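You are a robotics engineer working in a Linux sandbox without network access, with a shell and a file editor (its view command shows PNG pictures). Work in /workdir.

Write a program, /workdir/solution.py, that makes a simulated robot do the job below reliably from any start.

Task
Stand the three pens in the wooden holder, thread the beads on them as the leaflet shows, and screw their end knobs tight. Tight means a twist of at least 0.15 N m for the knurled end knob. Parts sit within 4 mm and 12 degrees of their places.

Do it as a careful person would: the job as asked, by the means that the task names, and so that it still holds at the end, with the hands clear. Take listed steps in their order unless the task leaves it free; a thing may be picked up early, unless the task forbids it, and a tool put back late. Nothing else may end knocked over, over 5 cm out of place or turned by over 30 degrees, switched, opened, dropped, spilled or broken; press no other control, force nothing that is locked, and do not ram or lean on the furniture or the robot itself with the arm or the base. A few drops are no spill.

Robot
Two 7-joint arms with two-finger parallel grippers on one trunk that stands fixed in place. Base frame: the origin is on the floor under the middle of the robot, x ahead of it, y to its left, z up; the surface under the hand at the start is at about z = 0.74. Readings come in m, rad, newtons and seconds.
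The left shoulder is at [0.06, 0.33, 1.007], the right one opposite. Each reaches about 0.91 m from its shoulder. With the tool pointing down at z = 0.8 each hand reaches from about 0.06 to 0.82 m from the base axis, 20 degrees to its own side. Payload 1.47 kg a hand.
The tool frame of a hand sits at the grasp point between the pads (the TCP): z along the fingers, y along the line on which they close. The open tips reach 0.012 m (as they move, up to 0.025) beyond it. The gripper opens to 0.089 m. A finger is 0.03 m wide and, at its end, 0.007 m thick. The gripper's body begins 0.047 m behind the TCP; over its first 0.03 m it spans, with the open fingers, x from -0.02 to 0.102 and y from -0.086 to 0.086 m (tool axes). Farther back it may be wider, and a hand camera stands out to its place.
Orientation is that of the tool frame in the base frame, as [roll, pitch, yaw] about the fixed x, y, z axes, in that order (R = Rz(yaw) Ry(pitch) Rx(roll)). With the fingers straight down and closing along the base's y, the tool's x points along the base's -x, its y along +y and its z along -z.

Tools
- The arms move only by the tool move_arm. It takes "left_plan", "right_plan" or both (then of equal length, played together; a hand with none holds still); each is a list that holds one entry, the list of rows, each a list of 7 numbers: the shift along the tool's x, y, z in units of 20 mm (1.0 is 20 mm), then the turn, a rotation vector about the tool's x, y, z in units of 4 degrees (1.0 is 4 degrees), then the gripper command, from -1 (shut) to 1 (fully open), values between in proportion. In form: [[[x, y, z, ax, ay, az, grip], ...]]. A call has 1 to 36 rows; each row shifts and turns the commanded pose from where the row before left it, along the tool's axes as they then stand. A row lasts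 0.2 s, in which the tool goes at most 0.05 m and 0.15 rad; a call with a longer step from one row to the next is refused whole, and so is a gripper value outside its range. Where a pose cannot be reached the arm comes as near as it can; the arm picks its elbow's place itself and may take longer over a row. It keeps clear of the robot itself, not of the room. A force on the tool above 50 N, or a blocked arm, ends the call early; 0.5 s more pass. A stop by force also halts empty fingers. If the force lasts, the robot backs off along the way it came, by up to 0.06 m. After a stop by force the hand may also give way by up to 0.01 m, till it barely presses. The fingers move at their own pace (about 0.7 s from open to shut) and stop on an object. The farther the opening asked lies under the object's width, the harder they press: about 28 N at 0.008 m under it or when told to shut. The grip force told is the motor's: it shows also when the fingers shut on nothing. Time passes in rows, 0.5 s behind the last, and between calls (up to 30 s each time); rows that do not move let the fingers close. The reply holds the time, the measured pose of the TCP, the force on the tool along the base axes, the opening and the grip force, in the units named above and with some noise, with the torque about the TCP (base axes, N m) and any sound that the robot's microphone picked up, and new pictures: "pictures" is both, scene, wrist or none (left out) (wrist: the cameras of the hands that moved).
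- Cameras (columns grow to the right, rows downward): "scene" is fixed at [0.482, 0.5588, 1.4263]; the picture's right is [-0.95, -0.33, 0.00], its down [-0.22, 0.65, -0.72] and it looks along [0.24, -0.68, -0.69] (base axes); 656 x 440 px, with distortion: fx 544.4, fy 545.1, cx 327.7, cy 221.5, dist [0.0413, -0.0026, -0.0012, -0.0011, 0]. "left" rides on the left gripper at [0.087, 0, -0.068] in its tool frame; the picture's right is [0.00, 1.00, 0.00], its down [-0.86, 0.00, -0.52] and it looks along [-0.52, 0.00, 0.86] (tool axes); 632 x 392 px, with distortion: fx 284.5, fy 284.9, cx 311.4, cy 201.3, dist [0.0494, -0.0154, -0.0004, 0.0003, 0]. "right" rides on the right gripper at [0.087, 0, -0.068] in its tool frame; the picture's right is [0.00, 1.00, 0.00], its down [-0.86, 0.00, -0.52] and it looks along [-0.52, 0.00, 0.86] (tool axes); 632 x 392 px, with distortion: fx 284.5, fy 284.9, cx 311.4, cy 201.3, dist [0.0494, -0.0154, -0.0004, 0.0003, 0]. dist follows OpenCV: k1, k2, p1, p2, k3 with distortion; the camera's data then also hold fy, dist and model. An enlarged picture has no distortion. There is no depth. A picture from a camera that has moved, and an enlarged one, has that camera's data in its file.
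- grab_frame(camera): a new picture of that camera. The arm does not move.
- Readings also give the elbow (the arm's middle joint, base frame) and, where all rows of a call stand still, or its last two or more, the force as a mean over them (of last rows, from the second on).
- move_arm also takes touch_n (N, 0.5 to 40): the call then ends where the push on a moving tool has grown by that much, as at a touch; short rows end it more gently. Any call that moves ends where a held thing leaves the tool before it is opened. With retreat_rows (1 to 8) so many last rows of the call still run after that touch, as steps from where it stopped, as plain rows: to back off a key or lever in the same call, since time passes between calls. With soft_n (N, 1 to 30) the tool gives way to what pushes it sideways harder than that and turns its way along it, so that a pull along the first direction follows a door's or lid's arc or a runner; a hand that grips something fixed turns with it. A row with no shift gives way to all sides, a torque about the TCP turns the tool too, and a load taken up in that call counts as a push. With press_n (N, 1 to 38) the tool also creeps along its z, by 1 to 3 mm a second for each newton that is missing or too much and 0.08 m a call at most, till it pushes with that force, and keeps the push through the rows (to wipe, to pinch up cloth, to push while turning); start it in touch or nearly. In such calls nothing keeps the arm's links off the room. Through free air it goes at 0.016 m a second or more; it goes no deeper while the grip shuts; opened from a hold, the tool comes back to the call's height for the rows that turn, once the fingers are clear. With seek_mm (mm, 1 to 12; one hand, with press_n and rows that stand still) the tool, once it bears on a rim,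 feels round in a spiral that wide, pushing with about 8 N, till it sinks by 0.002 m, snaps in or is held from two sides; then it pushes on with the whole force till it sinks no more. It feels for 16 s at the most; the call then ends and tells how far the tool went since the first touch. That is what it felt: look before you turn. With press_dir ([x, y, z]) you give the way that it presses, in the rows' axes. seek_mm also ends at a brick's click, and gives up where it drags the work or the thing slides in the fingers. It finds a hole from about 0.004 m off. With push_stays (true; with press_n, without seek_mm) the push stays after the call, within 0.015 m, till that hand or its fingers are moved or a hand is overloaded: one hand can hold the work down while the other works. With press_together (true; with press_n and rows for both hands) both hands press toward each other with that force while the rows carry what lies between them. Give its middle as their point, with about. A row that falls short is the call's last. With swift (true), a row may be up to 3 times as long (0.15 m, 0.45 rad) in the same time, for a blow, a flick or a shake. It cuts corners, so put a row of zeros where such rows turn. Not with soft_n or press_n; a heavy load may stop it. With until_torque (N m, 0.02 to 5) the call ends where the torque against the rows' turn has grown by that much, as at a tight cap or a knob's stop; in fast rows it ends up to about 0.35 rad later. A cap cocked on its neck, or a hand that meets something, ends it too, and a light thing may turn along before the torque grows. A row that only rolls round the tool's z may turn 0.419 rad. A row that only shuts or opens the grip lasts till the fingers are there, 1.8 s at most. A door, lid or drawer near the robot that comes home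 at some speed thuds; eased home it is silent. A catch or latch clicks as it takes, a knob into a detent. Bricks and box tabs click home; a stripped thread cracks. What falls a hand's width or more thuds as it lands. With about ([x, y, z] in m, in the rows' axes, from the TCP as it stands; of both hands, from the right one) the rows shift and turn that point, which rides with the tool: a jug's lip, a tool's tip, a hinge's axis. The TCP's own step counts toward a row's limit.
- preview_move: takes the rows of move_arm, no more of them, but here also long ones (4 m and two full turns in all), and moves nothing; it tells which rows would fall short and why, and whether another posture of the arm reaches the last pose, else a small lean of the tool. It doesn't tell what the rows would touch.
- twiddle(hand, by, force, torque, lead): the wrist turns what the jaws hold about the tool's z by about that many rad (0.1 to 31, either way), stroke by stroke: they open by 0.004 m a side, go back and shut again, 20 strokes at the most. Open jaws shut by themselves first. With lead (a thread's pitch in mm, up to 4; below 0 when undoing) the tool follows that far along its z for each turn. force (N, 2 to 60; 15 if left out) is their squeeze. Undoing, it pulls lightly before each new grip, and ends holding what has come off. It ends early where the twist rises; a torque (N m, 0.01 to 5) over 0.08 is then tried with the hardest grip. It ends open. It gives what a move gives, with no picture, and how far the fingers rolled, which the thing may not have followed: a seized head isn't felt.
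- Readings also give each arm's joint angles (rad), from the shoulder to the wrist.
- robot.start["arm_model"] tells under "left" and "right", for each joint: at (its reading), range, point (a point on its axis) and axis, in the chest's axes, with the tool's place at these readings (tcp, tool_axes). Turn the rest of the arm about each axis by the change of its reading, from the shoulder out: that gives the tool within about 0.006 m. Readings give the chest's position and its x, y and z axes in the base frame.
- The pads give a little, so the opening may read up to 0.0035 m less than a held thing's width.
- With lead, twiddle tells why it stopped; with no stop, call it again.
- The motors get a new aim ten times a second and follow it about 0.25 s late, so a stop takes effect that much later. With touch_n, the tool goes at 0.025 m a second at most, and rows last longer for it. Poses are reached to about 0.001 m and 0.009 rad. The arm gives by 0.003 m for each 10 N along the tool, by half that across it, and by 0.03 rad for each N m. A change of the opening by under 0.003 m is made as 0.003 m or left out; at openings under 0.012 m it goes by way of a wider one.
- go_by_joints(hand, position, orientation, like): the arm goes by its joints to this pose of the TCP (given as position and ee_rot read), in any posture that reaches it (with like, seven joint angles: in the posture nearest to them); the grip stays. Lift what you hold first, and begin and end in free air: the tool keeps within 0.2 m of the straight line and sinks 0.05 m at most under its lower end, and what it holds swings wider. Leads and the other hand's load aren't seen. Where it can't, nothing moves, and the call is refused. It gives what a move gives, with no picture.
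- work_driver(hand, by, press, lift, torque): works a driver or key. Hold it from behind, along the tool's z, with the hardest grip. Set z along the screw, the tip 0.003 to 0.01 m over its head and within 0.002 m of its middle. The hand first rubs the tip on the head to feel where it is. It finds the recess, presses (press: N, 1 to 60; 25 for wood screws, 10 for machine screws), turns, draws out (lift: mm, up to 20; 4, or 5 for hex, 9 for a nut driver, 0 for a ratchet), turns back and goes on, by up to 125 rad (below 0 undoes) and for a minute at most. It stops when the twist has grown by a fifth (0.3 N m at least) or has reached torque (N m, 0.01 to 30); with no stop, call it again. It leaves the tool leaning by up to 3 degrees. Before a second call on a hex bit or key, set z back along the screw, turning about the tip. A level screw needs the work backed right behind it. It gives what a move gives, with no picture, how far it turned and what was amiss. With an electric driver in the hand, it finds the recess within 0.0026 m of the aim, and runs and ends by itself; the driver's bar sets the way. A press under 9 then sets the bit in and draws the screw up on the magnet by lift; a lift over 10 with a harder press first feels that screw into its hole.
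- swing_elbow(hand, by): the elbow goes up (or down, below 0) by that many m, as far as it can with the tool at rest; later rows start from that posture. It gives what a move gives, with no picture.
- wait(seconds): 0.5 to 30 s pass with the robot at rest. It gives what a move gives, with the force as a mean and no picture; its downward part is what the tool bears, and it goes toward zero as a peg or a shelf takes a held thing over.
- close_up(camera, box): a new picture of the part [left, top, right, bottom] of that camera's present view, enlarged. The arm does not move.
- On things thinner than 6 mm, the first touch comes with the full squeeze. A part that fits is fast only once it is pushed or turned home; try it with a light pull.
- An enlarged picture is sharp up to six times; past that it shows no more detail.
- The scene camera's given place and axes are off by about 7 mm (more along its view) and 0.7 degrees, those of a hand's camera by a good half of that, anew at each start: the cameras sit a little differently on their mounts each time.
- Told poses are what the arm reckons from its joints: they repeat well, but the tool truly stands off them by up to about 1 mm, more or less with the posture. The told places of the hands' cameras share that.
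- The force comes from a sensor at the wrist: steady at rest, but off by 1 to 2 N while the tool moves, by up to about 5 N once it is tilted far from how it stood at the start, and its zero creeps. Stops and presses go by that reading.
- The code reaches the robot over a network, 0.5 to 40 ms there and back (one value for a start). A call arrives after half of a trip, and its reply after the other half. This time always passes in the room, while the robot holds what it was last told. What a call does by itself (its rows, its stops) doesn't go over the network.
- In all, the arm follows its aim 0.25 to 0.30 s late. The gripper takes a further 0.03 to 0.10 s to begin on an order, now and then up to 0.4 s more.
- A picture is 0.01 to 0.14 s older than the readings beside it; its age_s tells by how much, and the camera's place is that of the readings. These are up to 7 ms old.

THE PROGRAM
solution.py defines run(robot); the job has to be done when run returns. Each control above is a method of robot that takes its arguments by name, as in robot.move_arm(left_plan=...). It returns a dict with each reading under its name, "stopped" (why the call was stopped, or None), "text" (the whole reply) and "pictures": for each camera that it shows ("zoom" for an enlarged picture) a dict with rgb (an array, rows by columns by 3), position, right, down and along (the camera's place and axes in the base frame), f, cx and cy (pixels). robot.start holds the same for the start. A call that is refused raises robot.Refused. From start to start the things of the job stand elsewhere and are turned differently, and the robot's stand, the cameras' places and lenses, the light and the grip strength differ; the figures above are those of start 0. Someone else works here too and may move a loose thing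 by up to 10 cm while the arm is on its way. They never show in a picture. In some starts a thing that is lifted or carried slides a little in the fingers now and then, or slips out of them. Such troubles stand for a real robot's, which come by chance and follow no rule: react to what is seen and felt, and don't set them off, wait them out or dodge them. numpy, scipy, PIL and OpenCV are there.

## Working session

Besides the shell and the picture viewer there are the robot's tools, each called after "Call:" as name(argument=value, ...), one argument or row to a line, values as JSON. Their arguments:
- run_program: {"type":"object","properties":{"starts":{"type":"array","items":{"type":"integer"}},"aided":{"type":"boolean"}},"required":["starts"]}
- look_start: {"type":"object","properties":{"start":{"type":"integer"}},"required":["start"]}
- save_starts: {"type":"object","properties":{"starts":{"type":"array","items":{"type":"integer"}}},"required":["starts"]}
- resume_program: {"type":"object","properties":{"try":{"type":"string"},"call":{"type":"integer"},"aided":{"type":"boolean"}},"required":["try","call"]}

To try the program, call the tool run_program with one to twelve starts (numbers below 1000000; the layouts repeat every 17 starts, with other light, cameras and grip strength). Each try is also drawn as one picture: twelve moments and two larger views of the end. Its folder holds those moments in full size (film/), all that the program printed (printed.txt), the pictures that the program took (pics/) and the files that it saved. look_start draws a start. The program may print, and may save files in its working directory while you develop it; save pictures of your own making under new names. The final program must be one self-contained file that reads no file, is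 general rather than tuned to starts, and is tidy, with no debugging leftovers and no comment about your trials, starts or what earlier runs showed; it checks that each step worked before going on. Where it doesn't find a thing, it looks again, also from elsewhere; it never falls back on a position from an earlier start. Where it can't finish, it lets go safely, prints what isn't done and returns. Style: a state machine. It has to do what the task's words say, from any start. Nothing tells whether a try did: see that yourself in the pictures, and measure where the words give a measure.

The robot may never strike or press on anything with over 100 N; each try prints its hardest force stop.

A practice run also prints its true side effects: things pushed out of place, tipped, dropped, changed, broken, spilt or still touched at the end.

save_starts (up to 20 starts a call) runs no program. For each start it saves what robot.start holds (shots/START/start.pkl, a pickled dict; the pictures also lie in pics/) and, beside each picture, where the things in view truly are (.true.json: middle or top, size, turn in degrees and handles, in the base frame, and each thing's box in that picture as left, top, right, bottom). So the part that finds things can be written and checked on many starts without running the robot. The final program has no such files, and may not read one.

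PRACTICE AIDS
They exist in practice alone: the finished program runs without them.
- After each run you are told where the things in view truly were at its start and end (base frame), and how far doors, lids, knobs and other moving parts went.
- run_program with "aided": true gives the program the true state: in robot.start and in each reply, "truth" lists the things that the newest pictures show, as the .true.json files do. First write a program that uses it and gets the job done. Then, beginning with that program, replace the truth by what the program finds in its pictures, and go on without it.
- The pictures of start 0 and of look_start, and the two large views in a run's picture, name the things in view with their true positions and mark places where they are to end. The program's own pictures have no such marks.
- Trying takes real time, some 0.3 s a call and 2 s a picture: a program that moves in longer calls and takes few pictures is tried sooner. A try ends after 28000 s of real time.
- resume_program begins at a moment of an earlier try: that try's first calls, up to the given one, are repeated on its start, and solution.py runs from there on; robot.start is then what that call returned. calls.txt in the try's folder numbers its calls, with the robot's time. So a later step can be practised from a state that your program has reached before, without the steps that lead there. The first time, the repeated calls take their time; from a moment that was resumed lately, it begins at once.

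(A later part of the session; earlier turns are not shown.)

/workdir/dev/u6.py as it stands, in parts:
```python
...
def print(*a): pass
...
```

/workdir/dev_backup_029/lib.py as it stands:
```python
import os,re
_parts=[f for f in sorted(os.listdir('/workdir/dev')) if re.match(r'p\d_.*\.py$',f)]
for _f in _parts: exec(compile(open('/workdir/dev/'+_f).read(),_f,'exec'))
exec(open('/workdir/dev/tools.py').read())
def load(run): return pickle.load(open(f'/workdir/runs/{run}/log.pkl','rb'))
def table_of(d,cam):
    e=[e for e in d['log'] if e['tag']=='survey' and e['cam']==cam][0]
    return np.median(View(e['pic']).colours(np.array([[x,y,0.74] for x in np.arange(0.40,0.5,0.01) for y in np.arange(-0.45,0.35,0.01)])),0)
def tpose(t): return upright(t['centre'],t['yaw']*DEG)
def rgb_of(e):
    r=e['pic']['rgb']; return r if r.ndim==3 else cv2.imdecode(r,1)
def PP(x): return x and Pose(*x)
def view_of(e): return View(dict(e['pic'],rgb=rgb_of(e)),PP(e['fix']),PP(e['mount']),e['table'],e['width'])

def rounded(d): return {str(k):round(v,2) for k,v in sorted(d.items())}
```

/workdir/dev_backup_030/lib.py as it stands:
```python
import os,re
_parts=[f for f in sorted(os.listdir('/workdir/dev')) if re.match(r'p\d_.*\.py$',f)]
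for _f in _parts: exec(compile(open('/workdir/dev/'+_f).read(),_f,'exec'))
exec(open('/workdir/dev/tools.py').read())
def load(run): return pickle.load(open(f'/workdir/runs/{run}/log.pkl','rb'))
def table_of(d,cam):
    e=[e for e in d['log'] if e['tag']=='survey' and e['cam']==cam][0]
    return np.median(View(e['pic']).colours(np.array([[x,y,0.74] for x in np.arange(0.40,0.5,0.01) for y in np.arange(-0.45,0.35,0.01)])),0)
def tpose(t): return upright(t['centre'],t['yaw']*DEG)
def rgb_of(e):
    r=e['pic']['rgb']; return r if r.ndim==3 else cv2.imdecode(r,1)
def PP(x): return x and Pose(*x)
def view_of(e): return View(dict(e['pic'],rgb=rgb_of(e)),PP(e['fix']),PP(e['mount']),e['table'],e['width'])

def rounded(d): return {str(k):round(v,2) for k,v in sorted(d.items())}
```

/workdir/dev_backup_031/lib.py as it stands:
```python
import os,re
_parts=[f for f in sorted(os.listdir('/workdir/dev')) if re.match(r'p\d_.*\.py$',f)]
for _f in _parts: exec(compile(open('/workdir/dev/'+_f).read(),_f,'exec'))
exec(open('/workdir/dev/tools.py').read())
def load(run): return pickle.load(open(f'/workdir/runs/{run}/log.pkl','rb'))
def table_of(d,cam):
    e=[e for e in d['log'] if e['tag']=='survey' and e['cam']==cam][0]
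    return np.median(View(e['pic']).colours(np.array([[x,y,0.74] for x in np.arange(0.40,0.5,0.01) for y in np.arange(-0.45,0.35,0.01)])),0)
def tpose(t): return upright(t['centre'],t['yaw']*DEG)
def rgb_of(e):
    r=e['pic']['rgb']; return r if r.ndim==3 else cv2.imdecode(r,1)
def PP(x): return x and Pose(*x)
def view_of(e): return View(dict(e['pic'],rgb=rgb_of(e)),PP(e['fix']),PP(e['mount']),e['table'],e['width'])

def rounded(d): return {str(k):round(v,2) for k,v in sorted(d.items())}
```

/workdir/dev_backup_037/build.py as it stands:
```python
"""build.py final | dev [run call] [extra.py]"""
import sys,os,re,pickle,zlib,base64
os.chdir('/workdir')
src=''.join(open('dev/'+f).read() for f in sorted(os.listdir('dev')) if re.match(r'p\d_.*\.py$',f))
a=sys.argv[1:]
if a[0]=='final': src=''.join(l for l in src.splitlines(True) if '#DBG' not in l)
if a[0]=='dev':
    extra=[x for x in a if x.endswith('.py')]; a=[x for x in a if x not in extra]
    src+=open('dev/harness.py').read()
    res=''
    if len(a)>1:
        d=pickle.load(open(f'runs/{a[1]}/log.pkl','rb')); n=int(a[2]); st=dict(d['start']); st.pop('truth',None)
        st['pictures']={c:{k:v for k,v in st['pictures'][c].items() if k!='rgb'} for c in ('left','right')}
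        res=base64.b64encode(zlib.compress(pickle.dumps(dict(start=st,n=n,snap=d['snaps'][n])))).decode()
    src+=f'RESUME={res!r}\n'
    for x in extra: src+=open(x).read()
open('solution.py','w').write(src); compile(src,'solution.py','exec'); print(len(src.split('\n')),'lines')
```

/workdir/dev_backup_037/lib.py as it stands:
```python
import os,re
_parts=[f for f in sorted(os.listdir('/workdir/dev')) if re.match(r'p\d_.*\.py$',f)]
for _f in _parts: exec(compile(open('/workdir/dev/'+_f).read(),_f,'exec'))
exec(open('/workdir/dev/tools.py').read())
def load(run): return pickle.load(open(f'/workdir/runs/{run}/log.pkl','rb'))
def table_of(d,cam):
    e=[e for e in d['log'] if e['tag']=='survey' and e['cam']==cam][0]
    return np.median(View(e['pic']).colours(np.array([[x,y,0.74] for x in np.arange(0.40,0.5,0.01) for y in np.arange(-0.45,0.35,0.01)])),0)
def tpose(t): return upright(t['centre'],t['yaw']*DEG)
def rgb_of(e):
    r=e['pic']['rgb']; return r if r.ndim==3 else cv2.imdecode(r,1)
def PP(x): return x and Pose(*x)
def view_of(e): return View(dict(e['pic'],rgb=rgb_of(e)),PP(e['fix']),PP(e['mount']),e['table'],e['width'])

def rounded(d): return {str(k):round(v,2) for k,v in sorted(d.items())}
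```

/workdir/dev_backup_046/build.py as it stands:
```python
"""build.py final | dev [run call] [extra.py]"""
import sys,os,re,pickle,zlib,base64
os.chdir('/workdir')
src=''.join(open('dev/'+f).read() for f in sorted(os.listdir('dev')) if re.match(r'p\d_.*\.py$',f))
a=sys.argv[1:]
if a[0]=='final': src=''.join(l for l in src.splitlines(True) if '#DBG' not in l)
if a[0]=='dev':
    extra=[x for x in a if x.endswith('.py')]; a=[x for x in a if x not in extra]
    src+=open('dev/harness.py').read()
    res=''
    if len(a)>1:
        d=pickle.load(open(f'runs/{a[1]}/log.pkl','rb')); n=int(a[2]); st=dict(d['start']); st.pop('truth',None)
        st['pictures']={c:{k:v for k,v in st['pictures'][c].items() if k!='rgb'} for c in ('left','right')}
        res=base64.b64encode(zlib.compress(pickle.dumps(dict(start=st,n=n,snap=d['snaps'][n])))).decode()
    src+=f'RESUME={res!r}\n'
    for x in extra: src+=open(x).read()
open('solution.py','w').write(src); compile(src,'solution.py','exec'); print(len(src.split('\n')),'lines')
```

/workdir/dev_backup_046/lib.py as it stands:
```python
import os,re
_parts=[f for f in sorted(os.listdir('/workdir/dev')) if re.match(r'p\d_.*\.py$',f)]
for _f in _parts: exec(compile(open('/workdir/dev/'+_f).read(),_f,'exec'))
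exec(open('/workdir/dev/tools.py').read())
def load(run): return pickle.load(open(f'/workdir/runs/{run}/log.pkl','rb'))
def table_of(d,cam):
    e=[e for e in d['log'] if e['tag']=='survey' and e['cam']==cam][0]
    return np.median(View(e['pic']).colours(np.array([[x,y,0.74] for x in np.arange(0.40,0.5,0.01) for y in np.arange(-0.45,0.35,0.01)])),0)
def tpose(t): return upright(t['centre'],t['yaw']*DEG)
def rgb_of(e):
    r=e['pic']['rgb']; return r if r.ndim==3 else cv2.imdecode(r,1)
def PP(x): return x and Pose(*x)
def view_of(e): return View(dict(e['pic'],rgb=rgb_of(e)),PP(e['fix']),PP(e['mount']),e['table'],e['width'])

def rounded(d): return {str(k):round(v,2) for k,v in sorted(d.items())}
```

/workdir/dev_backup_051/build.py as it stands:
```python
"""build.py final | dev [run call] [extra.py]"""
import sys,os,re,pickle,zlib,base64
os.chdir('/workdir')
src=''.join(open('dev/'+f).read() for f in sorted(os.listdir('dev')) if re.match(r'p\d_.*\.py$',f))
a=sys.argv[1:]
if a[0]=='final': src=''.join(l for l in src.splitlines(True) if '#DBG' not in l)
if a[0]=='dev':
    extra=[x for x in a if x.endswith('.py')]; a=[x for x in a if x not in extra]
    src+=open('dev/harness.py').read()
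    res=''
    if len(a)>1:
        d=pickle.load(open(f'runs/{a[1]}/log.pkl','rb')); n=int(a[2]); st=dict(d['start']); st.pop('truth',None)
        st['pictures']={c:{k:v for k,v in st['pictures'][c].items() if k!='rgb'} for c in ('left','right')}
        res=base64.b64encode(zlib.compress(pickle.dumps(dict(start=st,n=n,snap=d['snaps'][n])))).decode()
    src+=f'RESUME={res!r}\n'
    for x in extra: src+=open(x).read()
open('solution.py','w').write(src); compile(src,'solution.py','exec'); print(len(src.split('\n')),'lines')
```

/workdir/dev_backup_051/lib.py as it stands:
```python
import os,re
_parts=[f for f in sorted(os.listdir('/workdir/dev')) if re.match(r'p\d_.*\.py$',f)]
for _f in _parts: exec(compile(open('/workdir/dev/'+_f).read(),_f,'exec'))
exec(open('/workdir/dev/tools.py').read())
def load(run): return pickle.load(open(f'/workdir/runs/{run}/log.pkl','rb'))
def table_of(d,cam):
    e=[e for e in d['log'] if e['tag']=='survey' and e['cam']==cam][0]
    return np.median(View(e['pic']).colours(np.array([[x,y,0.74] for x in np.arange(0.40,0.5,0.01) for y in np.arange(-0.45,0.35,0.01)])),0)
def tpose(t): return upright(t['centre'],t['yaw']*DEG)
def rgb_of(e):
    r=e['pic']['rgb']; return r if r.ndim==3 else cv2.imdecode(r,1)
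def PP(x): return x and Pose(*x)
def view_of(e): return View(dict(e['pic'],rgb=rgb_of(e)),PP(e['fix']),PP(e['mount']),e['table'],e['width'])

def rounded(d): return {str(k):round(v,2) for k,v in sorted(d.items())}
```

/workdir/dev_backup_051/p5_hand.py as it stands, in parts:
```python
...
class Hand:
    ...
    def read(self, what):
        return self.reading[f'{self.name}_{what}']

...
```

```bash
cd /workdir && sed -n '/== 5[12][0-9] /,/== 610/p' runs/064_start9/dbg.txt | grep -v "swing\|tint\|candidate" | cut -c1-190 | head -60; cat > /tmp/j.py <<'E'
exec(open('dev/lib.py').read())
d=load('064_start9')
last=None
for e in d['log']:
    for t in e['truth'] or []:
        if t['name']=='blue round bead' and t['centre']!=last: print(e['n'],e['tag'],t['centre']); last=t['centre']
print([(e['n'],e['tag'][:30]) for e in d['log'] if 520<e['n']<545])
print([(e['n'],e['tag'][:30]) for e in d['log'] if 740<e['n']<800])
E
python /tmp/j.py | tail -8; grep DROP runs/064_start9/dbg.txt
```

```text
== 511 pick_turned yellow flower bead t=716
   part [-0.089  0.114  1.096] [ 668.675 -272.215  752.736] [0.    0.004 1.   ] 0.98
   grasp right 0 [ 0.     0.    18.483] [ 0.  0. -1.]
   part [ 0.054  0.2   -0.063] [ 668.73  -272.015  752.673] [0.002 0.002 1.   ] 0.94
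== 519 thread_bead yellow flower bead t=726
   DROP at [ 0.536 -0.065  0.93 ]
Trouble: test drop.
== 522 recover yellow flower bead t=731
== 525 find_part yellow flower bead t=734
== 528 pick_turned yellow flower bead t=736
   part [-0.262 -1.561 -0.05 ] [ 546.267 -317.898  753.568] [0.984 0.1   0.146] 0.91
   grasp right 6 [-10.  -0.  18.] [ 0.  0. -1.]
   part [-0.066 -0.109 -1.576] [ 546.201 -318.007  751.992] [0.989 0.073 0.128] 0.9
Trouble: the fingers met something beside the yellow flower bead.
== 534 recover yellow flower bead t=758
== 536 find_part yellow flower bead t=760
== 539 pick_turned yellow flower bead t=763
   part [-0.114  0.088 -1.751] [ 546.051 -317.741  751.969] [0.995 0.037 0.093] 0.91
   grasp right 76 [ 0.  0. 18.] [ 0.  0. -1.]
Trouble: something is in the way of the right hand.
== 543 recover yellow flower bead t=778
== 547 find_part yellow flower bead t=785
== 550 pick_turned yellow flower bead t=787
   part [-0.747  0.187 -2.041] [ 546.037 -317.176  752.32 ] [0.987 0.079 0.143] 0.93
   grasp right -29 [10. -0. 18.] [ 0.  0. -1.]
   part [ 0.316  0.09  -0.405] [ 546.353 -317.086  751.916] [0.988 0.07  0.138] 0.87
Trouble: the fingers met something beside the yellow flower bead.
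== 556 recover yellow flower bead t=798
== 560 find_part yellow flower bead t=806
== 563 pick_turned yellow flower bead t=808
   part [-0.694  0.202 -0.586] [ 546.112 -317.263  753.746] [0.986 0.094 0.134] 0.92
   grasp right -59 [ 0.  0. 18.] [ 0.  0. -1.]
Trouble: something is in the way of the right hand.
== 567 recover yellow flower bead t=823
== 571 find_part yellow flower bead t=830
== 574 pick_turned yellow flower bead t=833
   part [-0.285  0.179 -0.619] [ 546.476 -317.091  753.823] [0.986 0.095 0.134] 0.92
   grasp right 46 [ 0.  0. 18.] [ 0.  0. -1.]
Trouble: something is in the way of the right hand.
== 578 recover yellow flower bead t=847
== 582 find_part yellow flower bead t=854
== 585 pick_turned yellow flower bead t=856
   part [-0.044  0.253 -1.227] [ 546.698 -316.656  753.325] [0.983 0.099 0.153] 0.94
   grasp right 6 [-10.   0.  18.] [ 0.  0. -1.]
   part [-0.163 -0.015 -1.718] [ 546.535 -316.671  751.606] [0.988 0.088 0.128] 0.88
Trouble: right arm: the pose is out of reach.
== 590 recover yellow flower bead t=870
Trouble: right arm: the pose is out of reach.
== 592 recover yellow flower bead t=872
== 596 find_part yellow flower bead t=879
== 599 pick_turned yellow flower bead t=881
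   part [-0.373  0.291 -0.387] [ 546.408 -316.585  754.034] [0.987 0.089 0.132] 0.93
   grasp right 76 [ 0.  0. 18.] [ 0.  0. -1.]
Trouble: something is in the way of the right hand.
== 603 recover yellow flower bead t=896
== 607 find_part yellow flower bead t=903
== 610 pick_turned yellow flower bead t=905
4 survey [0.668, -0.134, 0.752]
486 find_part/see_turned/candidates [0.668, -0.133, 0.752]
787 find_part/see_turned/candidates [0.19, -0.024, 0.054]
[(527, 'find_part/see_turned/candidate'), (528, 'find_part/see_turned'), (530, 'pick_turned/refit_turned'), (532, 'pick_turned/refit_turned'), (538, 'find_part/see_turned/candidate'), (539, 'find_part/see_turned'), (541, 'pick_turned/refit_turned')]
[(744, 'find_part/see_turned/candidate'), (745, 'find_part/see_turned'), (746, 'find_part/see_turned'), (748, 'pick_turned/refit_turned'), (750, 'pick_turned/refit_turned'), (756, 'thread_bead/_drop_bring/bring_'), (757, 'thread_bead/_drop_bring/bring_'), (758, 'thread_bead/_drop_bring/bring_'), (760, 'thread_bead/_drop_bring/bring_'), (767, 'check_turned/see_threaded'), (769, 'find_part/see_turned/candidate'), (770, 'find_part/see_turned'), (771, 'find_part/see_turned'), (773, 'pick_turned/refit_turned'), (775, 'pick_turned/refit_turned'), (787, 'find_part/see_turned/candidate'), (788, 'find_part/see_turned'), (790, 'find_part/see_turned/candidate'), (791, 'find_part/see_turned'), (793, 'find_part/see_turned/candidate'), (794, 'find_part/see_turned'), (798, 'find_part/see_turned/candidate')]
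   DROP at [0.62  0.225 0.84 ]
   DROP at [0.566 0.156 0.812]
   DROP at [0.631 0.276 0.866]
   DROP at [ 0.65  -0.213  0.813]
   DROP at [ 0.453 -0.037  0.93 ]
   DROP at [ 0.535 -0.066  0.837]
   DROP at [ 0.5   -0.078  0.866]
   DROP at [ 0.655 -0.133  0.814]
   DROP at [ 0.536 -0.065  0.93 ]
   DROP at [ 0.52  -0.115  0.851]
   DROP at [ 0.492 -0.028  0.93 ]
   DROP at [0.464 0.13  0.898]
```

```bash
cd /workdir && python dev/show.py 064_start9 2 1.0 527 528 530 532 2>&1 | tail -3; cat dev/show.py
```

```text
    e=d['log'][i]; im=bright(rgb_of(e)).copy(); cv2.putText(im,f"{i} #{e['n']} {e['tag'].split('/')[-1]} {e.get('part')}",(3,18),0,0.6,(255,0,0),2); ims.append(im)
      ~~~~~~~~^^^
IndexError: list index out of range
exec(open('/workdir/dev/lib.py').read())
d=load(sys.argv[1]); cols=int(sys.argv[2]); sc=float(sys.argv[3])
if len(sys.argv)==4:
    for i,e in enumerate(d['log']): print(i,e['tag'],e['n'],e['cam'],rgb_of(e).shape,round(e['pic']['f']))
    sys.exit()
ims=[]
for a in sys.argv[4:]:
    for i in (range(int(a.split('-')[0]),int(a.split('-')[1])+1) if '-' in a else [int(a)]):
        e=d['log'][i]; im=bright(rgb_of(e)).copy(); cv2.putText(im,f"{i} #{e['n']} {e['tag'].split('/')[-1]} {e.get('part')}",(3,18),0,0.6,(255,0,0),2); ims.append(im)
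tile(ims,cols,sc=sc)
```

```bash
cd /workdir && python dev/show.py 064_start9 2 1.0 $(python dev/show.py 064_start9 2 1.0 | awk '$3==527||$3==528||$3==530||$3==532{print $1}')
```

```text
(no output)
```

View /workdir/v/a.png

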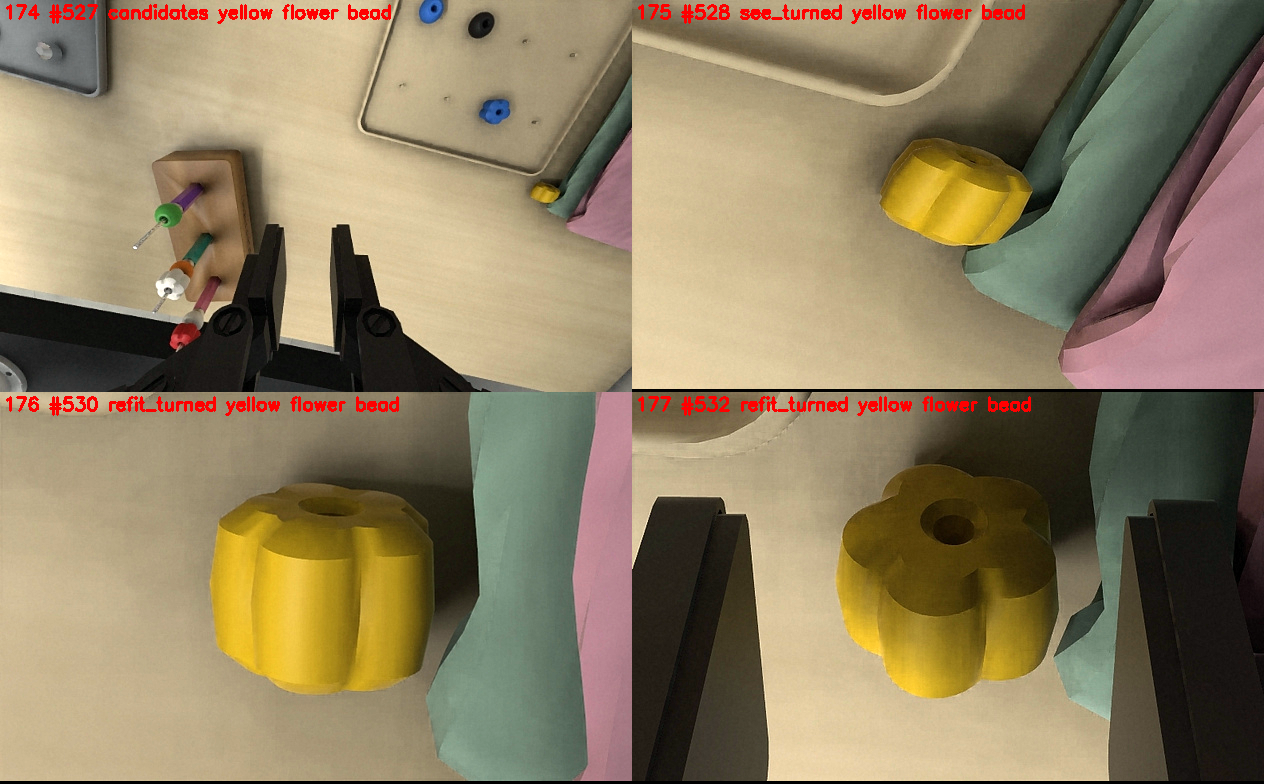

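```bash
cd /workdir && python dev/build.py final && python dev/lint.py; rm -rf dev_backup_065; mkdir dev_backup_065 && cp dev/p*.py solution.py dev_backup_065/; grep -n "DBG\|truth\|open(" solution.py
```

```text
2106 lines
once: ['__mul__']
attr never read: []
unused in hole_outline {'eye'}
unused in holder_outline {'eye'}
["print(f'Trouble: {trouble}.')", "print(f'Trouble: {trouble}.')", "print(f'Trouble: {trouble}.')", "print('Not done: ' + '; '.join(left_over) + '.' if left_over else 'All three pens are done.')"]
```

Call:
run_program(
  starts=[4012,4013,4015,4016,4017,4019,4020,4021,4023,4024,4026,4028],
)

```text
start 4012: the program ran to its end; ended at 1044 s after 664 calls; force stops 0; side effects: none; picture: runs/065_start4012/film.png
truly, at the start (base frame, m): wooden pen holder middle [0.715, -0.034, 0.761], turned -165.0 degrees; pink bead pen middle [0.753, 0.167, 0.758], turned 8.0 degrees; white round bead middle [0.688, -0.26, 0.752], turned -95.0 degrees; red flower bead middle [0.636, -0.164, 0.752], turned -95.0 degrees; yellow round bead middle [0.744, -0.311, 0.752], turned -95.0 degrees; teal bead pen middle [0.761, 0.112, 0.758], turned 8.0 degrees; orange round bead middle [0.624, -0.301, 0.752], turned -95.0 degrees; white flower bead middle [0.752, -0.22, 0.752], turned -95.0 degrees; blue round bead middle [0.696, -0.169, 0.752], turned -95.0 degrees; purple bead pen middle [0.746, 0.223, 0.758], turned 8.0 degrees; green round bead middle [0.632, -0.209, 0.752], turned -95.0 degrees; yellow flower bead middle [0.684, -0.307, 0.752], turned -95.0 degrees; pink round bead middle [0.755, -0.174, 0.752], turned -95.0 degrees; knurled end knob middle [0.645, 0.209, 0.752], turned 98.0 degrees; knurled end knob middle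 [0.652, 0.154, 0.752], turned 98.0 degrees; knurled end knob middle [0.66, 0.098, 0.752], turned 98.0 degrees
truly, at the end (base frame, m): wooden pen holder middle [0.413, 0.02, 0.761], turned -165.0 degrees; pink bead pen middle [0.467, 0.033, 0.816], turned -105.0 degrees; white round bead middle [0.466, 0.032, 0.84], turned -83.0 degrees; red flower bead middle [0.467, 0.031, 0.856], turned -81.0 degrees; yellow round bead middle [0.466, 0.031, 0.872], turned -84.0 degrees; teal bead pen middle [0.412, 0.02, 0.816], turned -105.0 degrees; orange round bead middle [0.411, 0.02, 0.84], turned -69.0 degrees; white flower bead middle [0.411, 0.02, 0.856], turned -47.0 degrees; blue round bead middle [0.411, 0.021, 0.872], turned 173.0 degrees; purple bead pen middle [0.359, 0.004, 0.816], turned -104.0 degrees; green round bead middle [0.359, 0.004, 0.84], turned -86.0 degrees; yellow flower bead middle [0.359, 0.003, 0.856], turned -78.0 degrees; pink round bead middle [0.36, 0.003, 0.872], turned -88.0 degrees; knurled end knob middle [0.466, 0.031, 0.888], turned -143.0 degrees; knurled end knob middle [0.41, 0.021, 0.888], turned -93.0 degrees; knurled end knob middle [0.36, 0.003, 0.888], turned -149.0 degrees
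All three pens are done.

start 4013: the program ran to its end; ended at 1078 s after 665 calls; force stops 0; side effects: none; picture: runs/065_start4013/film.png
truly, at the start (base frame, m): wooden pen holder middle [0.66, -0.028, 0.761], turned -13.0 degrees; pink bead pen middle [0.727, 0.181, 0.758], turned 12.0 degrees; white round bead middle [0.703, -0.259, 0.752], turned -84.0 degrees; red flower bead middle [0.634, -0.174, 0.752], turned -84.0 degrees; yellow round bead middle [0.768, -0.298, 0.752], turned -84.0 degrees; teal bead pen middle [0.738, 0.126, 0.758], turned 12.0 degrees; orange round bead middle [0.649, -0.311, 0.752], turned -84.0 degrees; white flower bead middle [0.758, -0.207, 0.752], turned -84.0 degrees; blue round bead middle [0.693, -0.167, 0.752], turned -84.0 degrees; purple bead pen middle [0.715, 0.236, 0.758], turned 12.0 degrees; green round bead middle [0.639, -0.22, 0.752], turned -84.0 degrees; yellow flower bead middle [0.709, -0.305, 0.752], turned -84.0 degrees; pink round bead middle [0.753, -0.16, 0.752], turned -84.0 degrees; knurled end knob middle [0.615, 0.215, 0.752], turned 102.0 degrees; knurled end knob middle [0.627, 0.16, 0.752], turned 102.0 degrees; knurled end knob middle [0.639, 0.105, 0.752], turned 102.0 degrees
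truly, at the end (base frame, m): wooden pen holder middle [0.416, 0.017, 0.761], turned 16.0 degrees; pink bead pen middle [0.362, 0.0, 0.816], turned -104.0 degrees; white round bead middle [0.362, -0.001, 0.84], turned -87.0 degrees; red flower bead middle [0.361, -0.002, 0.856], turned -157.0 degrees; yellow round bead middle [0.362, -0.002, 0.872], turned -84.0 degrees; teal bead pen middle [0.416, 0.016, 0.816], turned -105.0 degrees; orange round bead middle [0.416, 0.015, 0.84], turned -12.0 degrees; white flower bead middle [0.417, 0.014, 0.856], turned -80.0 degrees; blue round bead middle [0.416, 0.015, 0.872], turned -175.0 degrees; purple bead pen middle [0.47, 0.032, 0.816], turned -105.0 degrees; green round bead middle [0.47, 0.033, 0.84], turned -75.0 degrees; yellow flower bead middle [0.47, 0.032, 0.856], turned -81.0 degrees; pink round bead middle [0.47, 0.033, 0.872], turned -172.0 degrees; knurled end knob middle [0.47, 0.033, 0.888], turned -76.0 degrees; knurled end knob middle [0.362, -0.002, 0.888], turned -104.0 degrees; knurled end knob middle [0.416, 0.015, 0.888], turned -81.0 degrees
All three pens are done.

start 4015: the program ran to its end; ended at 1103 s after 685 calls; force stops 0; side effects: none; picture: runs/065_start4015/film.png
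truly, at the start (base frame, m): wooden pen holder middle [0.633, -0.073, 0.761], turned -169.0 degrees; pink bead pen middle [0.657, 0.149, 0.758], turned -2.0 degrees; white round bead middle [0.573, -0.293, 0.752], turned -91.0 degrees; red flower bead middle [0.515, -0.2, 0.752], turned -91.0 degrees; yellow round bead middle [0.632, -0.34, 0.752], turned -91.0 degrees; teal bead pen middle [0.655, 0.093, 0.758], turned -2.0 degrees; orange round bead middle [0.512, -0.337, 0.752], turned -91.0 degrees; white flower bead middle [0.634, -0.249, 0.752], turned -91.0 degrees; blue round bead middle [0.575, -0.201, 0.752], turned -91.0 degrees; purple bead pen middle [0.658, 0.205, 0.758], turned -2.0 degrees; green round bead middle [0.514, -0.245, 0.752], turned -91.0 degrees; yellow flower bead middle [0.572, -0.339, 0.752], turned -91.0 degrees; pink round bead middle [0.635, -0.202, 0.752], turned -91.0 degrees; knurled end knob middle [0.556, 0.207, 0.752], turned 88.0 degrees; knurled end knob middle [0.555, 0.151, 0.752], turned 88.0 degrees; knurled end knob middle [0.553, 0.095, 0.752], turned 88.0 degrees
truly, at the end (base frame, m): wooden pen holder middle [0.414, 0.017, 0.761], turned -165.0 degrees; pink bead pen middle [0.468, 0.03, 0.816], turned -105.0 degrees; white round bead middle [0.468, 0.03, 0.84], turned -66.0 degrees; red flower bead middle [0.468, 0.029, 0.856], turned -157.0 degrees; yellow round bead middle [0.468, 0.029, 0.872], turned -30.0 degrees; teal bead pen middle [0.413, 0.017, 0.816], turned -105.0 degrees; orange round bead middle [0.412, 0.018, 0.84], turned -17.0 degrees; white flower bead middle [0.412, 0.018, 0.856], turned -79.0 degrees; blue round bead middle [0.412, 0.018, 0.872], turned -180.0 degrees; purple bead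 pen middle [0.36, 0.001, 0.816], turned -105.0 degrees; green round bead middle [0.36, 0.001, 0.84], turned -53.0 degrees; yellow flower bead middle [0.36, -0.001, 0.856], turned -82.0 degrees; pink round bead middle [0.36, 0.0, 0.872], turned -164.0 degrees; knurled end knob middle [0.468, 0.029, 0.888], turned -166.0 degrees; knurled end knob middle [0.36, 0.0, 0.888], turned -158.0 degrees; knurled end knob middle [0.412, 0.018, 0.888], turned -156.0 degrees
All three pens are done.

start 4016: the program ran to its end; ended at 1058 s after 670 calls; force stops 0; side effects: none; picture: runs/065_start4016/film.png
truly, at the start (base frame, m): wooden pen holder middle [0.662, 0.021, 0.761], turned 88.0 degrees; pink bead pen middle [0.65, 0.226, 0.758], turned -2.0 degrees; white round bead middle [0.637, -0.208, 0.752], turned -89.0 degrees; red flower bead middle [0.575, -0.118, 0.752], turned -89.0 degrees; yellow round bead middle [0.697, -0.253, 0.752], turned -89.0 degrees; teal bead pen middle [0.648, 0.17, 0.758], turned -2.0 degrees; orange round bead middle [0.577, -0.255, 0.752], turned -89.0 degrees; white flower bead middle [0.696, -0.162, 0.752], turned -89.0 degrees; blue round bead middle [0.635, -0.116, 0.752], turned -89.0 degrees; purple bead pen middle [0.652, 0.282, 0.758], turned -2.0 degrees; green round bead middle [0.576, -0.163, 0.752], turned -89.0 degrees; yellow flower bead middle [0.637, -0.255, 0.752], turned -89.0 degrees; pink round bead middle [0.695, -0.115, 0.752], turned -89.0 degrees; knurled end knob middle [0.55, 0.286, 0.752], turned 88.0 degrees; knurled end knob middle [0.548, 0.23, 0.752], turned 88.0 degrees; knurled end knob middle [0.546, 0.174, 0.752], turned 88.0 degrees
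truly, at the end (base frame, m): wooden pen holder middle [0.413, 0.02, 0.761], turned 17.0 degrees; pink bead pen middle [0.358, 0.003, 0.816], turned -103.0 degrees; white round bead middle [0.357, 0.002, 0.84], turned -52.0 degrees; red flower bead middle [0.357, 0.001, 0.856], turned -157.0 degrees; yellow round bead middle [0.358, 0.001, 0.872], turned -97.0 degrees; teal bead pen middle [0.412, 0.019, 0.816], turned -103.0 degrees; orange round bead middle [0.411, 0.018, 0.84], turned -3.0 degrees; white flower bead middle [0.411, 0.017, 0.856], turned -80.0 degrees; blue round bead middle [0.411, 0.018, 0.872], turned 177.0 degrees; purple bead pen middle [0.467, 0.035, 0.816], turned -103.0 degrees; green round bead middle [0.466, 0.034, 0.84], turned -38.0 degrees; yellow flower bead middle [0.467, 0.034, 0.856], turned -151.0 degrees; pink round bead middle [0.467, 0.034, 0.872], turned -165.0 degrees; knurled end knob middle [0.467, 0.033, 0.888], turned -137.0 degrees; knurled end knob middle [0.357, 0.001, 0.888], turned -100.0 degrees; knurled end knob middle [0.411, 0.018, 0.888], turned -144.0 degrees
All three pens are done.

start 4017: the program ran to its end; ended at 1076 s after 672 calls; force stops 0; side effects: none; picture: runs/065_start4017/film.png
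truly, at the start (base frame, m): wooden pen holder middle [0.643, -0.013, 0.761], turned 80.0 degrees; pink bead pen middle [0.64, 0.197, 0.758], turned 0.0 degrees; white round bead middle [0.602, -0.255, 0.752], turned -93.0 degrees; red flower bead middle [0.547, -0.16, 0.752], turned -93.0 degrees; yellow round bead middle [0.659, -0.304, 0.752], turned -93.0 degrees; teal bead pen middle [0.64, 0.141, 0.758], turned 0.0 degrees; orange round bead middle [0.539, -0.297, 0.752], turned -93.0 degrees; white flower bead middle [0.664, -0.213, 0.752], turned -93.0 degrees; blue round bead middle [0.607, -0.163, 0.752], turned -93.0 degrees; purple bead pen middle [0.64, 0.253, 0.758], turned 0.0 degrees; green round bead middle [0.544, -0.205, 0.752], turned -93.0 degrees; yellow flower bead middle [0.599, -0.301, 0.752], turned -93.0 degrees; pink round bead middle [0.667, -0.166, 0.752], turned -93.0 degrees; knurled end knob middle [0.538, 0.253, 0.752], turned 90.0 degrees; knurled end knob middle [0.538, 0.197, 0.752], turned 90.0 degrees; knurled end knob middle [0.538, 0.141, 0.752], turned 90.0 degrees
truly, at the end (base frame, m): wooden pen holder middle [0.416, 0.019, 0.761], turned 17.0 degrees; pink bead pen middle [0.363, 0.001, 0.816], turned -103.0 degrees; white round bead middle [0.363, 0.0, 0.84], turned -66.0 degrees; red flower bead middle [0.364, -0.001, 0.856], turned -9.0 degrees; yellow round bead middle [0.364, -0.001, 0.872], turned -71.0 degrees; teal bead pen middle [0.417, 0.019, 0.816], turned -104.0 degrees; orange round bead middle [0.417, 0.02, 0.84], turned -63.0 degrees; white flower bead middle [0.418, 0.019, 0.856], turned -48.0 degrees; blue round bead middle [0.417, 0.02, 0.872], turned 167.0 degrees; purple bead pen middle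 [0.47, 0.034, 0.816], turned -104.0 degrees; green round bead middle [0.47, 0.034, 0.84], turned -41.0 degrees; yellow flower bead middle [0.47, 0.033, 0.856], turned -154.0 degrees; pink round bead middle [0.471, 0.033, 0.872], turned 177.0 degrees; knurled end knob middle [0.364, -0.001, 0.888], turned -148.0 degrees; knurled end knob middle [0.471, 0.033, 0.888], turned -158.0 degrees; knurled end knob middle [0.417, 0.02, 0.888], turned -140.0 degrees
Trouble: something is in the way of the left hand.
All three pens are done.

start 4019: the program ran to its end; ended at 1073 s after 680 calls; force stops 0; side effects: none; picture: runs/065_start4019/film.png
truly, at the start (base frame, m): wooden pen holder middle [0.71, 0.028, 0.761], turned 7.0 degrees; pink bead pen middle [0.7, 0.221, 0.758], turned -11.0 degrees; white round bead middle [0.638, -0.205, 0.752], turned -83.0 degrees; red flower bead middle [0.567, -0.122, 0.752], turned -83.0 degrees; yellow round bead middle [0.704, -0.243, 0.752], turned -83.0 degrees; teal bead pen middle [0.689, 0.166, 0.758], turned -11.0 degrees; orange round bead middle [0.585, -0.259, 0.752], turned -83.0 degrees; white flower bead middle [0.692, -0.152, 0.752], turned -83.0 degrees; blue round bead middle [0.627, -0.114, 0.752], turned -83.0 degrees; purple bead pen middle [0.711, 0.276, 0.758], turned -11.0 degrees; green round bead middle [0.573, -0.167, 0.752], turned -83.0 degrees; yellow flower bead middle [0.645, -0.251, 0.752], turned -83.0 degrees; pink round bead middle [0.686, -0.106, 0.752], turned -83.0 degrees; knurled end knob middle [0.611, 0.296, 0.752], turned 79.0 degrees; knurled end knob middle [0.6, 0.241, 0.752], turned 79.0 degrees; knurled end knob middle [0.589, 0.186, 0.752], turned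 79.0 degrees
truly, at the end (base frame, m): wooden pen holder middle [0.412, 0.018, 0.761], turned 15.0 degrees; pink bead pen middle [0.358, 0.003, 0.816], turned -105.0 degrees; white round bead middle [0.359, 0.002, 0.84], turned -47.0 degrees; red flower bead middle [0.359, 0.001, 0.856], turned -159.0 degrees; yellow round bead middle [0.359, 0.0, 0.872], turned -29.0 degrees; teal bead pen middle [0.411, 0.017, 0.816], turned -105.0 degrees; orange round bead middle [0.41, 0.017, 0.84], turned -14.0 degrees; white flower bead middle [0.41, 0.016, 0.856], turned -82.0 degrees; blue round bead middle [0.41, 0.016, 0.872], turned -176.0 degrees; purple bead pen middle [0.466, 0.032, 0.816], turned -105.0 degrees; green round bead middle [0.467, 0.031, 0.84], turned -49.0 degrees; yellow flower bead middle [0.466, 0.03, 0.856], turned -85.0 degrees; pink round bead middle [0.466, 0.031, 0.872], turned 180.0 degrees; knurled end knob middle [0.359, 0.0, 0.888], turned -151.0 degrees; knurled end knob middle [0.41, 0.016, 0.888], turned -157.0 degrees; knurled end knob middle [0.466, 0.031, 0.888], turned -173.0 degrees
All three pens are done.

start 4020: the program ran to its end; ended at 1090 s after 670 calls; force stops 0; side effects: none; picture: runs/065_start4020/film.png
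truly, at the start (base frame, m): wooden pen holder middle [0.663, -0.078, 0.761], turned 74.0 degrees; pink bead pen middle [0.68, 0.143, 0.758], turned -3.0 degrees; white round bead middle [0.699, -0.311, 0.752], turned -89.0 degrees; red flower bead middle [0.638, -0.22, 0.752], turned -89.0 degrees; yellow round bead middle [0.759, -0.356, 0.752], turned -89.0 degrees; teal bead pen middle [0.677, 0.087, 0.758], turned -3.0 degrees; orange round bead middle [0.639, -0.358, 0.752], turned -89.0 degrees; white flower bead middle [0.758, -0.265, 0.752], turned -89.0 degrees; blue round bead middle [0.698, -0.219, 0.752], turned -89.0 degrees; purple bead pen middle [0.682, 0.199, 0.758], turned -3.0 degrees; green round bead middle [0.638, -0.266, 0.752], turned -89.0 degrees; yellow flower bead middle [0.699, -0.358, 0.752], turned -89.0 degrees; pink round bead middle [0.758, -0.218, 0.752], turned -89.0 degrees; knurled end knob middle [0.58, 0.204, 0.752], turned 87.0 degrees; knurled end knob middle [0.578, 0.148, 0.752], turned 87.0 degrees; knurled end knob middle [0.575, 0.092, 0.752], turned 87.0 degrees
truly, at the end (base frame, m): wooden pen holder middle [0.414, 0.019, 0.761], turned 17.0 degrees; pink bead pen middle [0.36, 0.002, 0.816], turned -103.0 degrees; white round bead middle [0.36, 0.0, 0.84], turned -78.0 degrees; red flower bead middle [0.361, 0.001, 0.856], turned -13.0 degrees; yellow round bead middle [0.36, 0.0, 0.872], turned -39.0 degrees; teal bead pen middle [0.413, 0.019, 0.816], turned -104.0 degrees; orange round bead middle [0.413, 0.019, 0.84], turned -14.0 degrees; white flower bead middle [0.412, 0.019, 0.856], turned -82.0 degrees; blue round bead middle [0.412, 0.019, 0.872], turned -176.0 degrees; purple bead pen middle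 [0.468, 0.035, 0.816], turned -103.0 degrees; green round bead middle [0.468, 0.036, 0.84], turned -45.0 degrees; yellow flower bead middle [0.468, 0.034, 0.856], turned -78.0 degrees; pink round bead middle [0.468, 0.035, 0.872], turned -175.0 degrees; knurled end knob middle [0.468, 0.035, 0.888], turned -132.0 degrees; knurled end knob middle [0.36, 0.0, 0.888], turned -161.0 degrees; knurled end knob middle [0.411, 0.019, 0.888], turned -141.0 degrees
All three pens are done.

start 4021: the program ran to its end; ended at 1029 s after 668 calls; force stops 0; side effects: none; picture: runs/065_start4021/film.png
truly, at the start (base frame, m): wooden pen holder middle [0.666, 0.025, 0.761], turned 62.0 degrees; pink bead pen middle [0.653, 0.237, 0.758], turned -1.0 degrees; white round bead middle [0.668, -0.226, 0.752], turned -90.0 degrees; red flower bead middle [0.608, -0.134, 0.752], turned -90.0 degrees; yellow round bead middle [0.728, -0.272, 0.752], turned -90.0 degrees; teal bead pen middle [0.652, 0.181, 0.758], turned -1.0 degrees; orange round bead middle [0.608, -0.272, 0.752], turned -90.0 degrees; white flower bead middle [0.728, -0.18, 0.752], turned -90.0 degrees; blue round bead middle [0.668, -0.134, 0.752], turned -90.0 degrees; purple bead pen middle [0.654, 0.293, 0.758], turned -1.0 degrees; green round bead middle [0.608, -0.18, 0.752], turned -90.0 degrees; yellow flower bead middle [0.668, -0.272, 0.752], turned -90.0 degrees; pink round bead middle [0.728, -0.134, 0.752], turned -90.0 degrees; knurled end knob middle [0.552, 0.295, 0.752], turned 89.0 degrees; knurled end knob middle [0.551, 0.239, 0.752], turned 89.0 degrees; knurled end knob middle [0.55, 0.183, 0.752], turned 89.0 degrees
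truly, at the end (base frame, m): wooden pen holder middle [0.414, 0.018, 0.761], turned 17.0 degrees; pink bead pen middle [0.361, 0.001, 0.816], turned -103.0 degrees; white round bead middle [0.361, 0.0, 0.84], turned -83.0 degrees; red flower bead middle [0.361, -0.001, 0.856], turned -153.0 degrees; yellow round bead middle [0.361, -0.002, 0.872], turned -87.0 degrees; teal bead pen middle [0.413, 0.017, 0.816], turned -104.0 degrees; orange round bead middle [0.413, 0.016, 0.84], turned -65.0 degrees; white flower bead middle [0.413, 0.016, 0.856], turned -83.0 degrees; blue round bead middle [0.413, 0.016, 0.872], turned -168.0 degrees; purple bead pen middle [0.468, 0.034, 0.816], turned -105.0 degrees; green round bead middle [0.468, 0.035, 0.84], turned -85.0 degrees; yellow flower bead middle [0.468, 0.033, 0.856], turned -82.0 degrees; pink round bead middle [0.468, 0.034, 0.872], turned -163.0 degrees; knurled end knob middle [0.361, -0.002, 0.888], turned -154.0 degrees; knurled end knob middle [0.468, 0.034, 0.888], turned -164.0 degrees; knurled end knob middle [0.412, 0.016, 0.888], turned -144.0 degrees
All three pens are done.

start 4023: the program ran to its end; ended at 1082 s after 677 calls; force stops 0; side effects: none; picture: runs/065_start4023/film.png
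truly, at the start (base frame, m): wooden pen holder middle [0.635, 0.086, 0.761], turned -175.0 degrees; pink bead pen middle [0.613, 0.299, 0.758], turned 1.0 degrees; white round bead middle [0.563, -0.15, 0.752], turned -93.0 degrees; red flower bead middle [0.507, -0.056, 0.752], turned -93.0 degrees; yellow round bead middle [0.621, -0.198, 0.752], turned -93.0 degrees; teal bead pen middle [0.614, 0.243, 0.758], turned 1.0 degrees; orange round bead middle [0.501, -0.193, 0.752], turned -93.0 degrees; white flower bead middle [0.625, -0.107, 0.752], turned -93.0 degrees; blue round bead middle [0.567, -0.058, 0.752], turned -93.0 degrees; purple bead pen middle [0.612, 0.355, 0.758], turned 1.0 degrees; green round bead middle [0.505, -0.101, 0.752], turned -93.0 degrees; yellow flower bead middle [0.561, -0.196, 0.752], turned -93.0 degrees; pink round bead middle [0.627, -0.061, 0.752], turned -93.0 degrees; knurled end knob middle [0.51, 0.353, 0.752], turned 91.0 degrees; knurled end knob middle [0.511, 0.297, 0.752], turned 91.0 degrees; knurled end knob middle [0.512, 0.241, 0.752], turned 91.0 degrees
truly, at the end (base frame, m): wooden pen holder middle [0.413, 0.016, 0.761], turned -164.0 degrees; pink bead pen middle [0.468, 0.03, 0.816], turned -104.0 degrees; white round bead middle [0.467, 0.03, 0.84], turned -44.0 degrees; red flower bead middle [0.467, 0.029, 0.856], turned -154.0 degrees; yellow round bead middle [0.468, 0.029, 0.872], turned -93.0 degrees; teal bead pen middle [0.413, 0.016, 0.816], turned -105.0 degrees; orange round bead middle [0.412, 0.016, 0.84], turned -85.0 degrees; white flower bead middle [0.413, 0.016, 0.856], turned -46.0 degrees; blue round bead middle [0.412, 0.017, 0.872], turned -158.0 degrees; purple bead pen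 middle [0.36, 0.0, 0.816], turned -105.0 degrees; green round bead middle [0.36, 0.0, 0.84], turned -53.0 degrees; yellow flower bead middle [0.359, -0.001, 0.856], turned -165.0 degrees; pink round bead middle [0.36, -0.002, 0.872], turned 177.0 degrees; knurled end knob middle [0.36, -0.002, 0.888], turned -140.0 degrees; knurled end knob middle [0.468, 0.028, 0.888], turned -171.0 degrees; knurled end knob middle [0.412, 0.017, 0.888], turned -144.0 degrees
All three pens are done.

start 4024: the program ran to its end; ended at 1092 s after 677 calls; force stops 0; side effects: none; picture: runs/065_start4024/film.png
truly, at the start (base frame, m): wooden pen holder middle [0.779, -0.081, 0.761], turned -130.0 degrees; pink bead pen middle [0.754, 0.135, 0.758], turned -3.0 degrees; white round bead middle [0.709, -0.318, 0.752], turned -86.0 degrees; red flower bead middle [0.642, -0.231, 0.752], turned -86.0 degrees; yellow round bead middle [0.773, -0.359, 0.752], turned -86.0 degrees; teal bead pen middle [0.751, 0.079, 0.758], turned -3.0 degrees; orange round bead middle [0.653, -0.368, 0.752], turned -86.0 degrees; white flower bead middle [0.765, -0.268, 0.752], turned -86.0 degrees; blue round bead middle [0.702, -0.226, 0.752], turned -86.0 degrees; purple bead pen middle [0.757, 0.191, 0.758], turned -3.0 degrees; green round bead middle [0.646, -0.276, 0.752], turned -86.0 degrees; yellow flower bead middle [0.713, -0.364, 0.752], turned -86.0 degrees; pink round bead middle [0.762, -0.221, 0.752], turned -86.0 degrees; knurled end knob middle [0.655, 0.196, 0.752], turned 87.0 degrees; knurled end knob middle [0.652, 0.14, 0.752], turned 87.0 degrees; knurled end knob middle [0.649, 0.084, 0.752], turned 87.0 degrees
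truly, at the end (base frame, m): wooden pen holder middle [0.418, 0.02, 0.761], turned -163.0 degrees; pink bead pen middle [0.472, 0.035, 0.816], turned -103.0 degrees; white round bead middle [0.472, 0.033, 0.84], turned -73.0 degrees; red flower bead middle [0.472, 0.033, 0.856], turned -157.0 degrees; yellow round bead middle [0.472, 0.033, 0.872], turned -95.0 degrees; teal bead pen middle [0.418, 0.019, 0.816], turned -103.0 degrees; orange round bead middle [0.418, 0.017, 0.84], turned -29.0 degrees; white flower bead middle [0.418, 0.017, 0.856], turned -82.0 degrees; blue round bead middle [0.418, 0.017, 0.872], turned -175.0 degrees; purple bead pen middle [0.365, 0.003, 0.816], turned -104.0 degrees; green round bead middle [0.365, 0.002, 0.84], turned -58.0 degrees; yellow flower bead middle [0.365, 0.0, 0.856], turned -82.0 degrees; pink round bead middle [0.365, 0.001, 0.872], turned -168.0 degrees; knurled end knob middle [0.472, 0.032, 0.888], turned -153.0 degrees; knurled end knob middle [0.418, 0.017, 0.888], turned -144.0 degrees; knurled end knob middle [0.365, 0.001, 0.888], turned -157.0 degrees
All three pens are done.

start 4026: the program ran to its end; ended at 1065 s after 677 calls; force stops 0; side effects: none; picture: runs/065_start4026/film.png
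truly, at the start (base frame, m): wooden pen holder middle [0.666, -0.031, 0.761], turned -178.0 degrees; pink bead pen middle [0.694, 0.153, 0.758], turned -5.0 degrees; white round bead middle [0.64, -0.256, 0.752], turned -91.0 degrees; red flower bead middle [0.581, -0.164, 0.752], turned -91.0 degrees; yellow round bead middle [0.699, -0.302, 0.752], turned -91.0 degrees; teal bead pen middle [0.689, 0.097, 0.758], turned -5.0 degrees; orange round bead middle [0.579, -0.301, 0.752], turned -91.0 degrees; white flower bead middle [0.7, -0.211, 0.752], turned -91.0 degrees; blue round bead middle [0.641, -0.164, 0.752], turned -91.0 degrees; purple bead pen middle [0.699, 0.208, 0.758], turned -5.0 degrees; green round bead middle [0.58, -0.209, 0.752], turned -91.0 degrees; yellow flower bead middle [0.639, -0.303, 0.752], turned -91.0 degrees; pink round bead middle [0.701, -0.164, 0.752], turned -91.0 degrees; knurled end knob middle [0.597, 0.217, 0.752], turned 85.0 degrees; knurled end knob middle [0.592, 0.161, 0.752], turned 85.0 degrees; knurled end knob middle [0.588, 0.105, 0.752], turned 85.0 degrees
truly, at the end (base frame, m): wooden pen holder middle [0.414, 0.019, 0.761], turned -165.0 degrees; pink bead pen middle [0.467, 0.033, 0.816], turned -105.0 degrees; white round bead middle [0.467, 0.033, 0.84], turned -52.0 degrees; red flower bead middle [0.466, 0.032, 0.856], turned -157.0 degrees; yellow round bead middle [0.466, 0.032, 0.872], turned -163.0 degrees; teal bead pen middle [0.413, 0.018, 0.816], turned -105.0 degrees; orange round bead middle [0.412, 0.017, 0.84], turned -67.0 degrees; white flower bead middle [0.413, 0.017, 0.856], turned -11.0 degrees; blue round bead middle [0.413, 0.017, 0.872], turned 176.0 degrees; purple bead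 pen middle [0.36, 0.003, 0.816], turned -105.0 degrees; green round bead middle [0.359, 0.003, 0.84], turned -54.0 degrees; yellow flower bead middle [0.359, 0.002, 0.856], turned -82.0 degrees; pink round bead middle [0.36, 0.002, 0.872], turned -167.0 degrees; knurled end knob middle [0.466, 0.032, 0.888], turned -157.0 degrees; knurled end knob middle [0.36, 0.002, 0.888], turned -165.0 degrees; knurled end knob middle [0.412, 0.016, 0.888], turned -160.0 degrees
All three pens are done.

start 4028: the program ran to its end; ended at 1065 s after 675 calls; force stops 0; side effects: none; picture: runs/065_start4028/film.png
truly, at the start (base frame, m): wooden pen holder middle [0.722, -0.016, 0.761], turned -4.0 degrees; pink bead pen middle [0.703, 0.171, 0.758], turned -6.0 degrees; white round bead middle [0.67, -0.251, 0.752], turned -91.0 degrees; red flower bead middle [0.612, -0.159, 0.752], turned -91.0 degrees; yellow round bead middle [0.729, -0.298, 0.752], turned -91.0 degrees; teal bead pen middle [0.697, 0.115, 0.758], turned -6.0 degrees; orange round bead middle [0.609, -0.296, 0.752], turned -91.0 degrees; white flower bead middle [0.731, -0.207, 0.752], turned -91.0 degrees; blue round bead middle [0.672, -0.159, 0.752], turned -91.0 degrees; purple bead pen middle [0.709, 0.226, 0.758], turned -6.0 degrees; green round bead middle [0.611, -0.204, 0.752], turned -91.0 degrees; yellow flower bead middle [0.669, -0.298, 0.752], turned -91.0 degrees; pink round bead middle [0.732, -0.16, 0.752], turned -91.0 degrees; knurled end knob middle [0.608, 0.238, 0.752], turned 84.0 degrees; knurled end knob middle [0.602, 0.182, 0.752], turned 84.0 degrees; knurled end knob middle [0.595, 0.126, 0.752], turned 84.0 degrees
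truly, at the end (base frame, m): wooden pen holder middle [0.415, 0.02, 0.761], turned 15.0 degrees; pink bead pen middle [0.36, 0.004, 0.816], turned -105.0 degrees; white round bead middle [0.36, 0.004, 0.84], turned -51.0 degrees; red flower bead middle [0.359, 0.003, 0.856], turned -154.0 degrees; yellow round bead middle [0.359, 0.003, 0.872], turned -72.0 degrees; teal bead pen middle [0.414, 0.019, 0.816], turned -106.0 degrees; orange round bead middle [0.413, 0.018, 0.84], turned -6.0 degrees; white flower bead middle [0.413, 0.017, 0.856], turned -85.0 degrees; blue round bead middle [0.413, 0.018, 0.872], turned 170.0 degrees; purple bead pen middle [0.469, 0.033, 0.816], turned -106.0 degrees; green round bead middle [0.469, 0.033, 0.84], turned -85.0 degrees; yellow flower bead middle [0.469, 0.032, 0.856], turned -85.0 degrees; pink round bead middle [0.469, 0.033, 0.872], turned -167.0 degrees; knurled end knob middle [0.469, 0.032, 0.888], turned -140.0 degrees; knurled end knob middle [0.358, 0.003, 0.888], turned -171.0 degrees; knurled end knob middle [0.413, 0.018, 0.888], turned -149.0 degrees
Trouble: the rod is not in sight.
Trouble: the rod is not in sight.
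All three pens are done.
```

```bash
cd /workdir && ls runs/065_start4017 runs/065_start4017/pics | head -20; awk '{d=$2-p; if(d>7) print $0, "dt",d; p=$2}' runs/065_start4017/calls.txt | head -70 | tr '\n' ';'; echo; grep -vn "move_arm$\|close_up$\|grab_frame$\|go_by_joints$\|swing_elbow$" runs/065_start4017/calls.txt | head
```

```text
runs/065_start4017:
calls.txt
film
film.png
pics
printed.txt
solution.py

runs/065_start4017/pics:
000_left.json
000_left.png
000_right.json
000_right.png
000_scene.json
000_scene.png
005_left.json
005_left.png
012_right.json
012_right.png
017_right.json
275 388.0 s move_arm dt 9.1;374 519.6 s move_arm dt 8.7;
```

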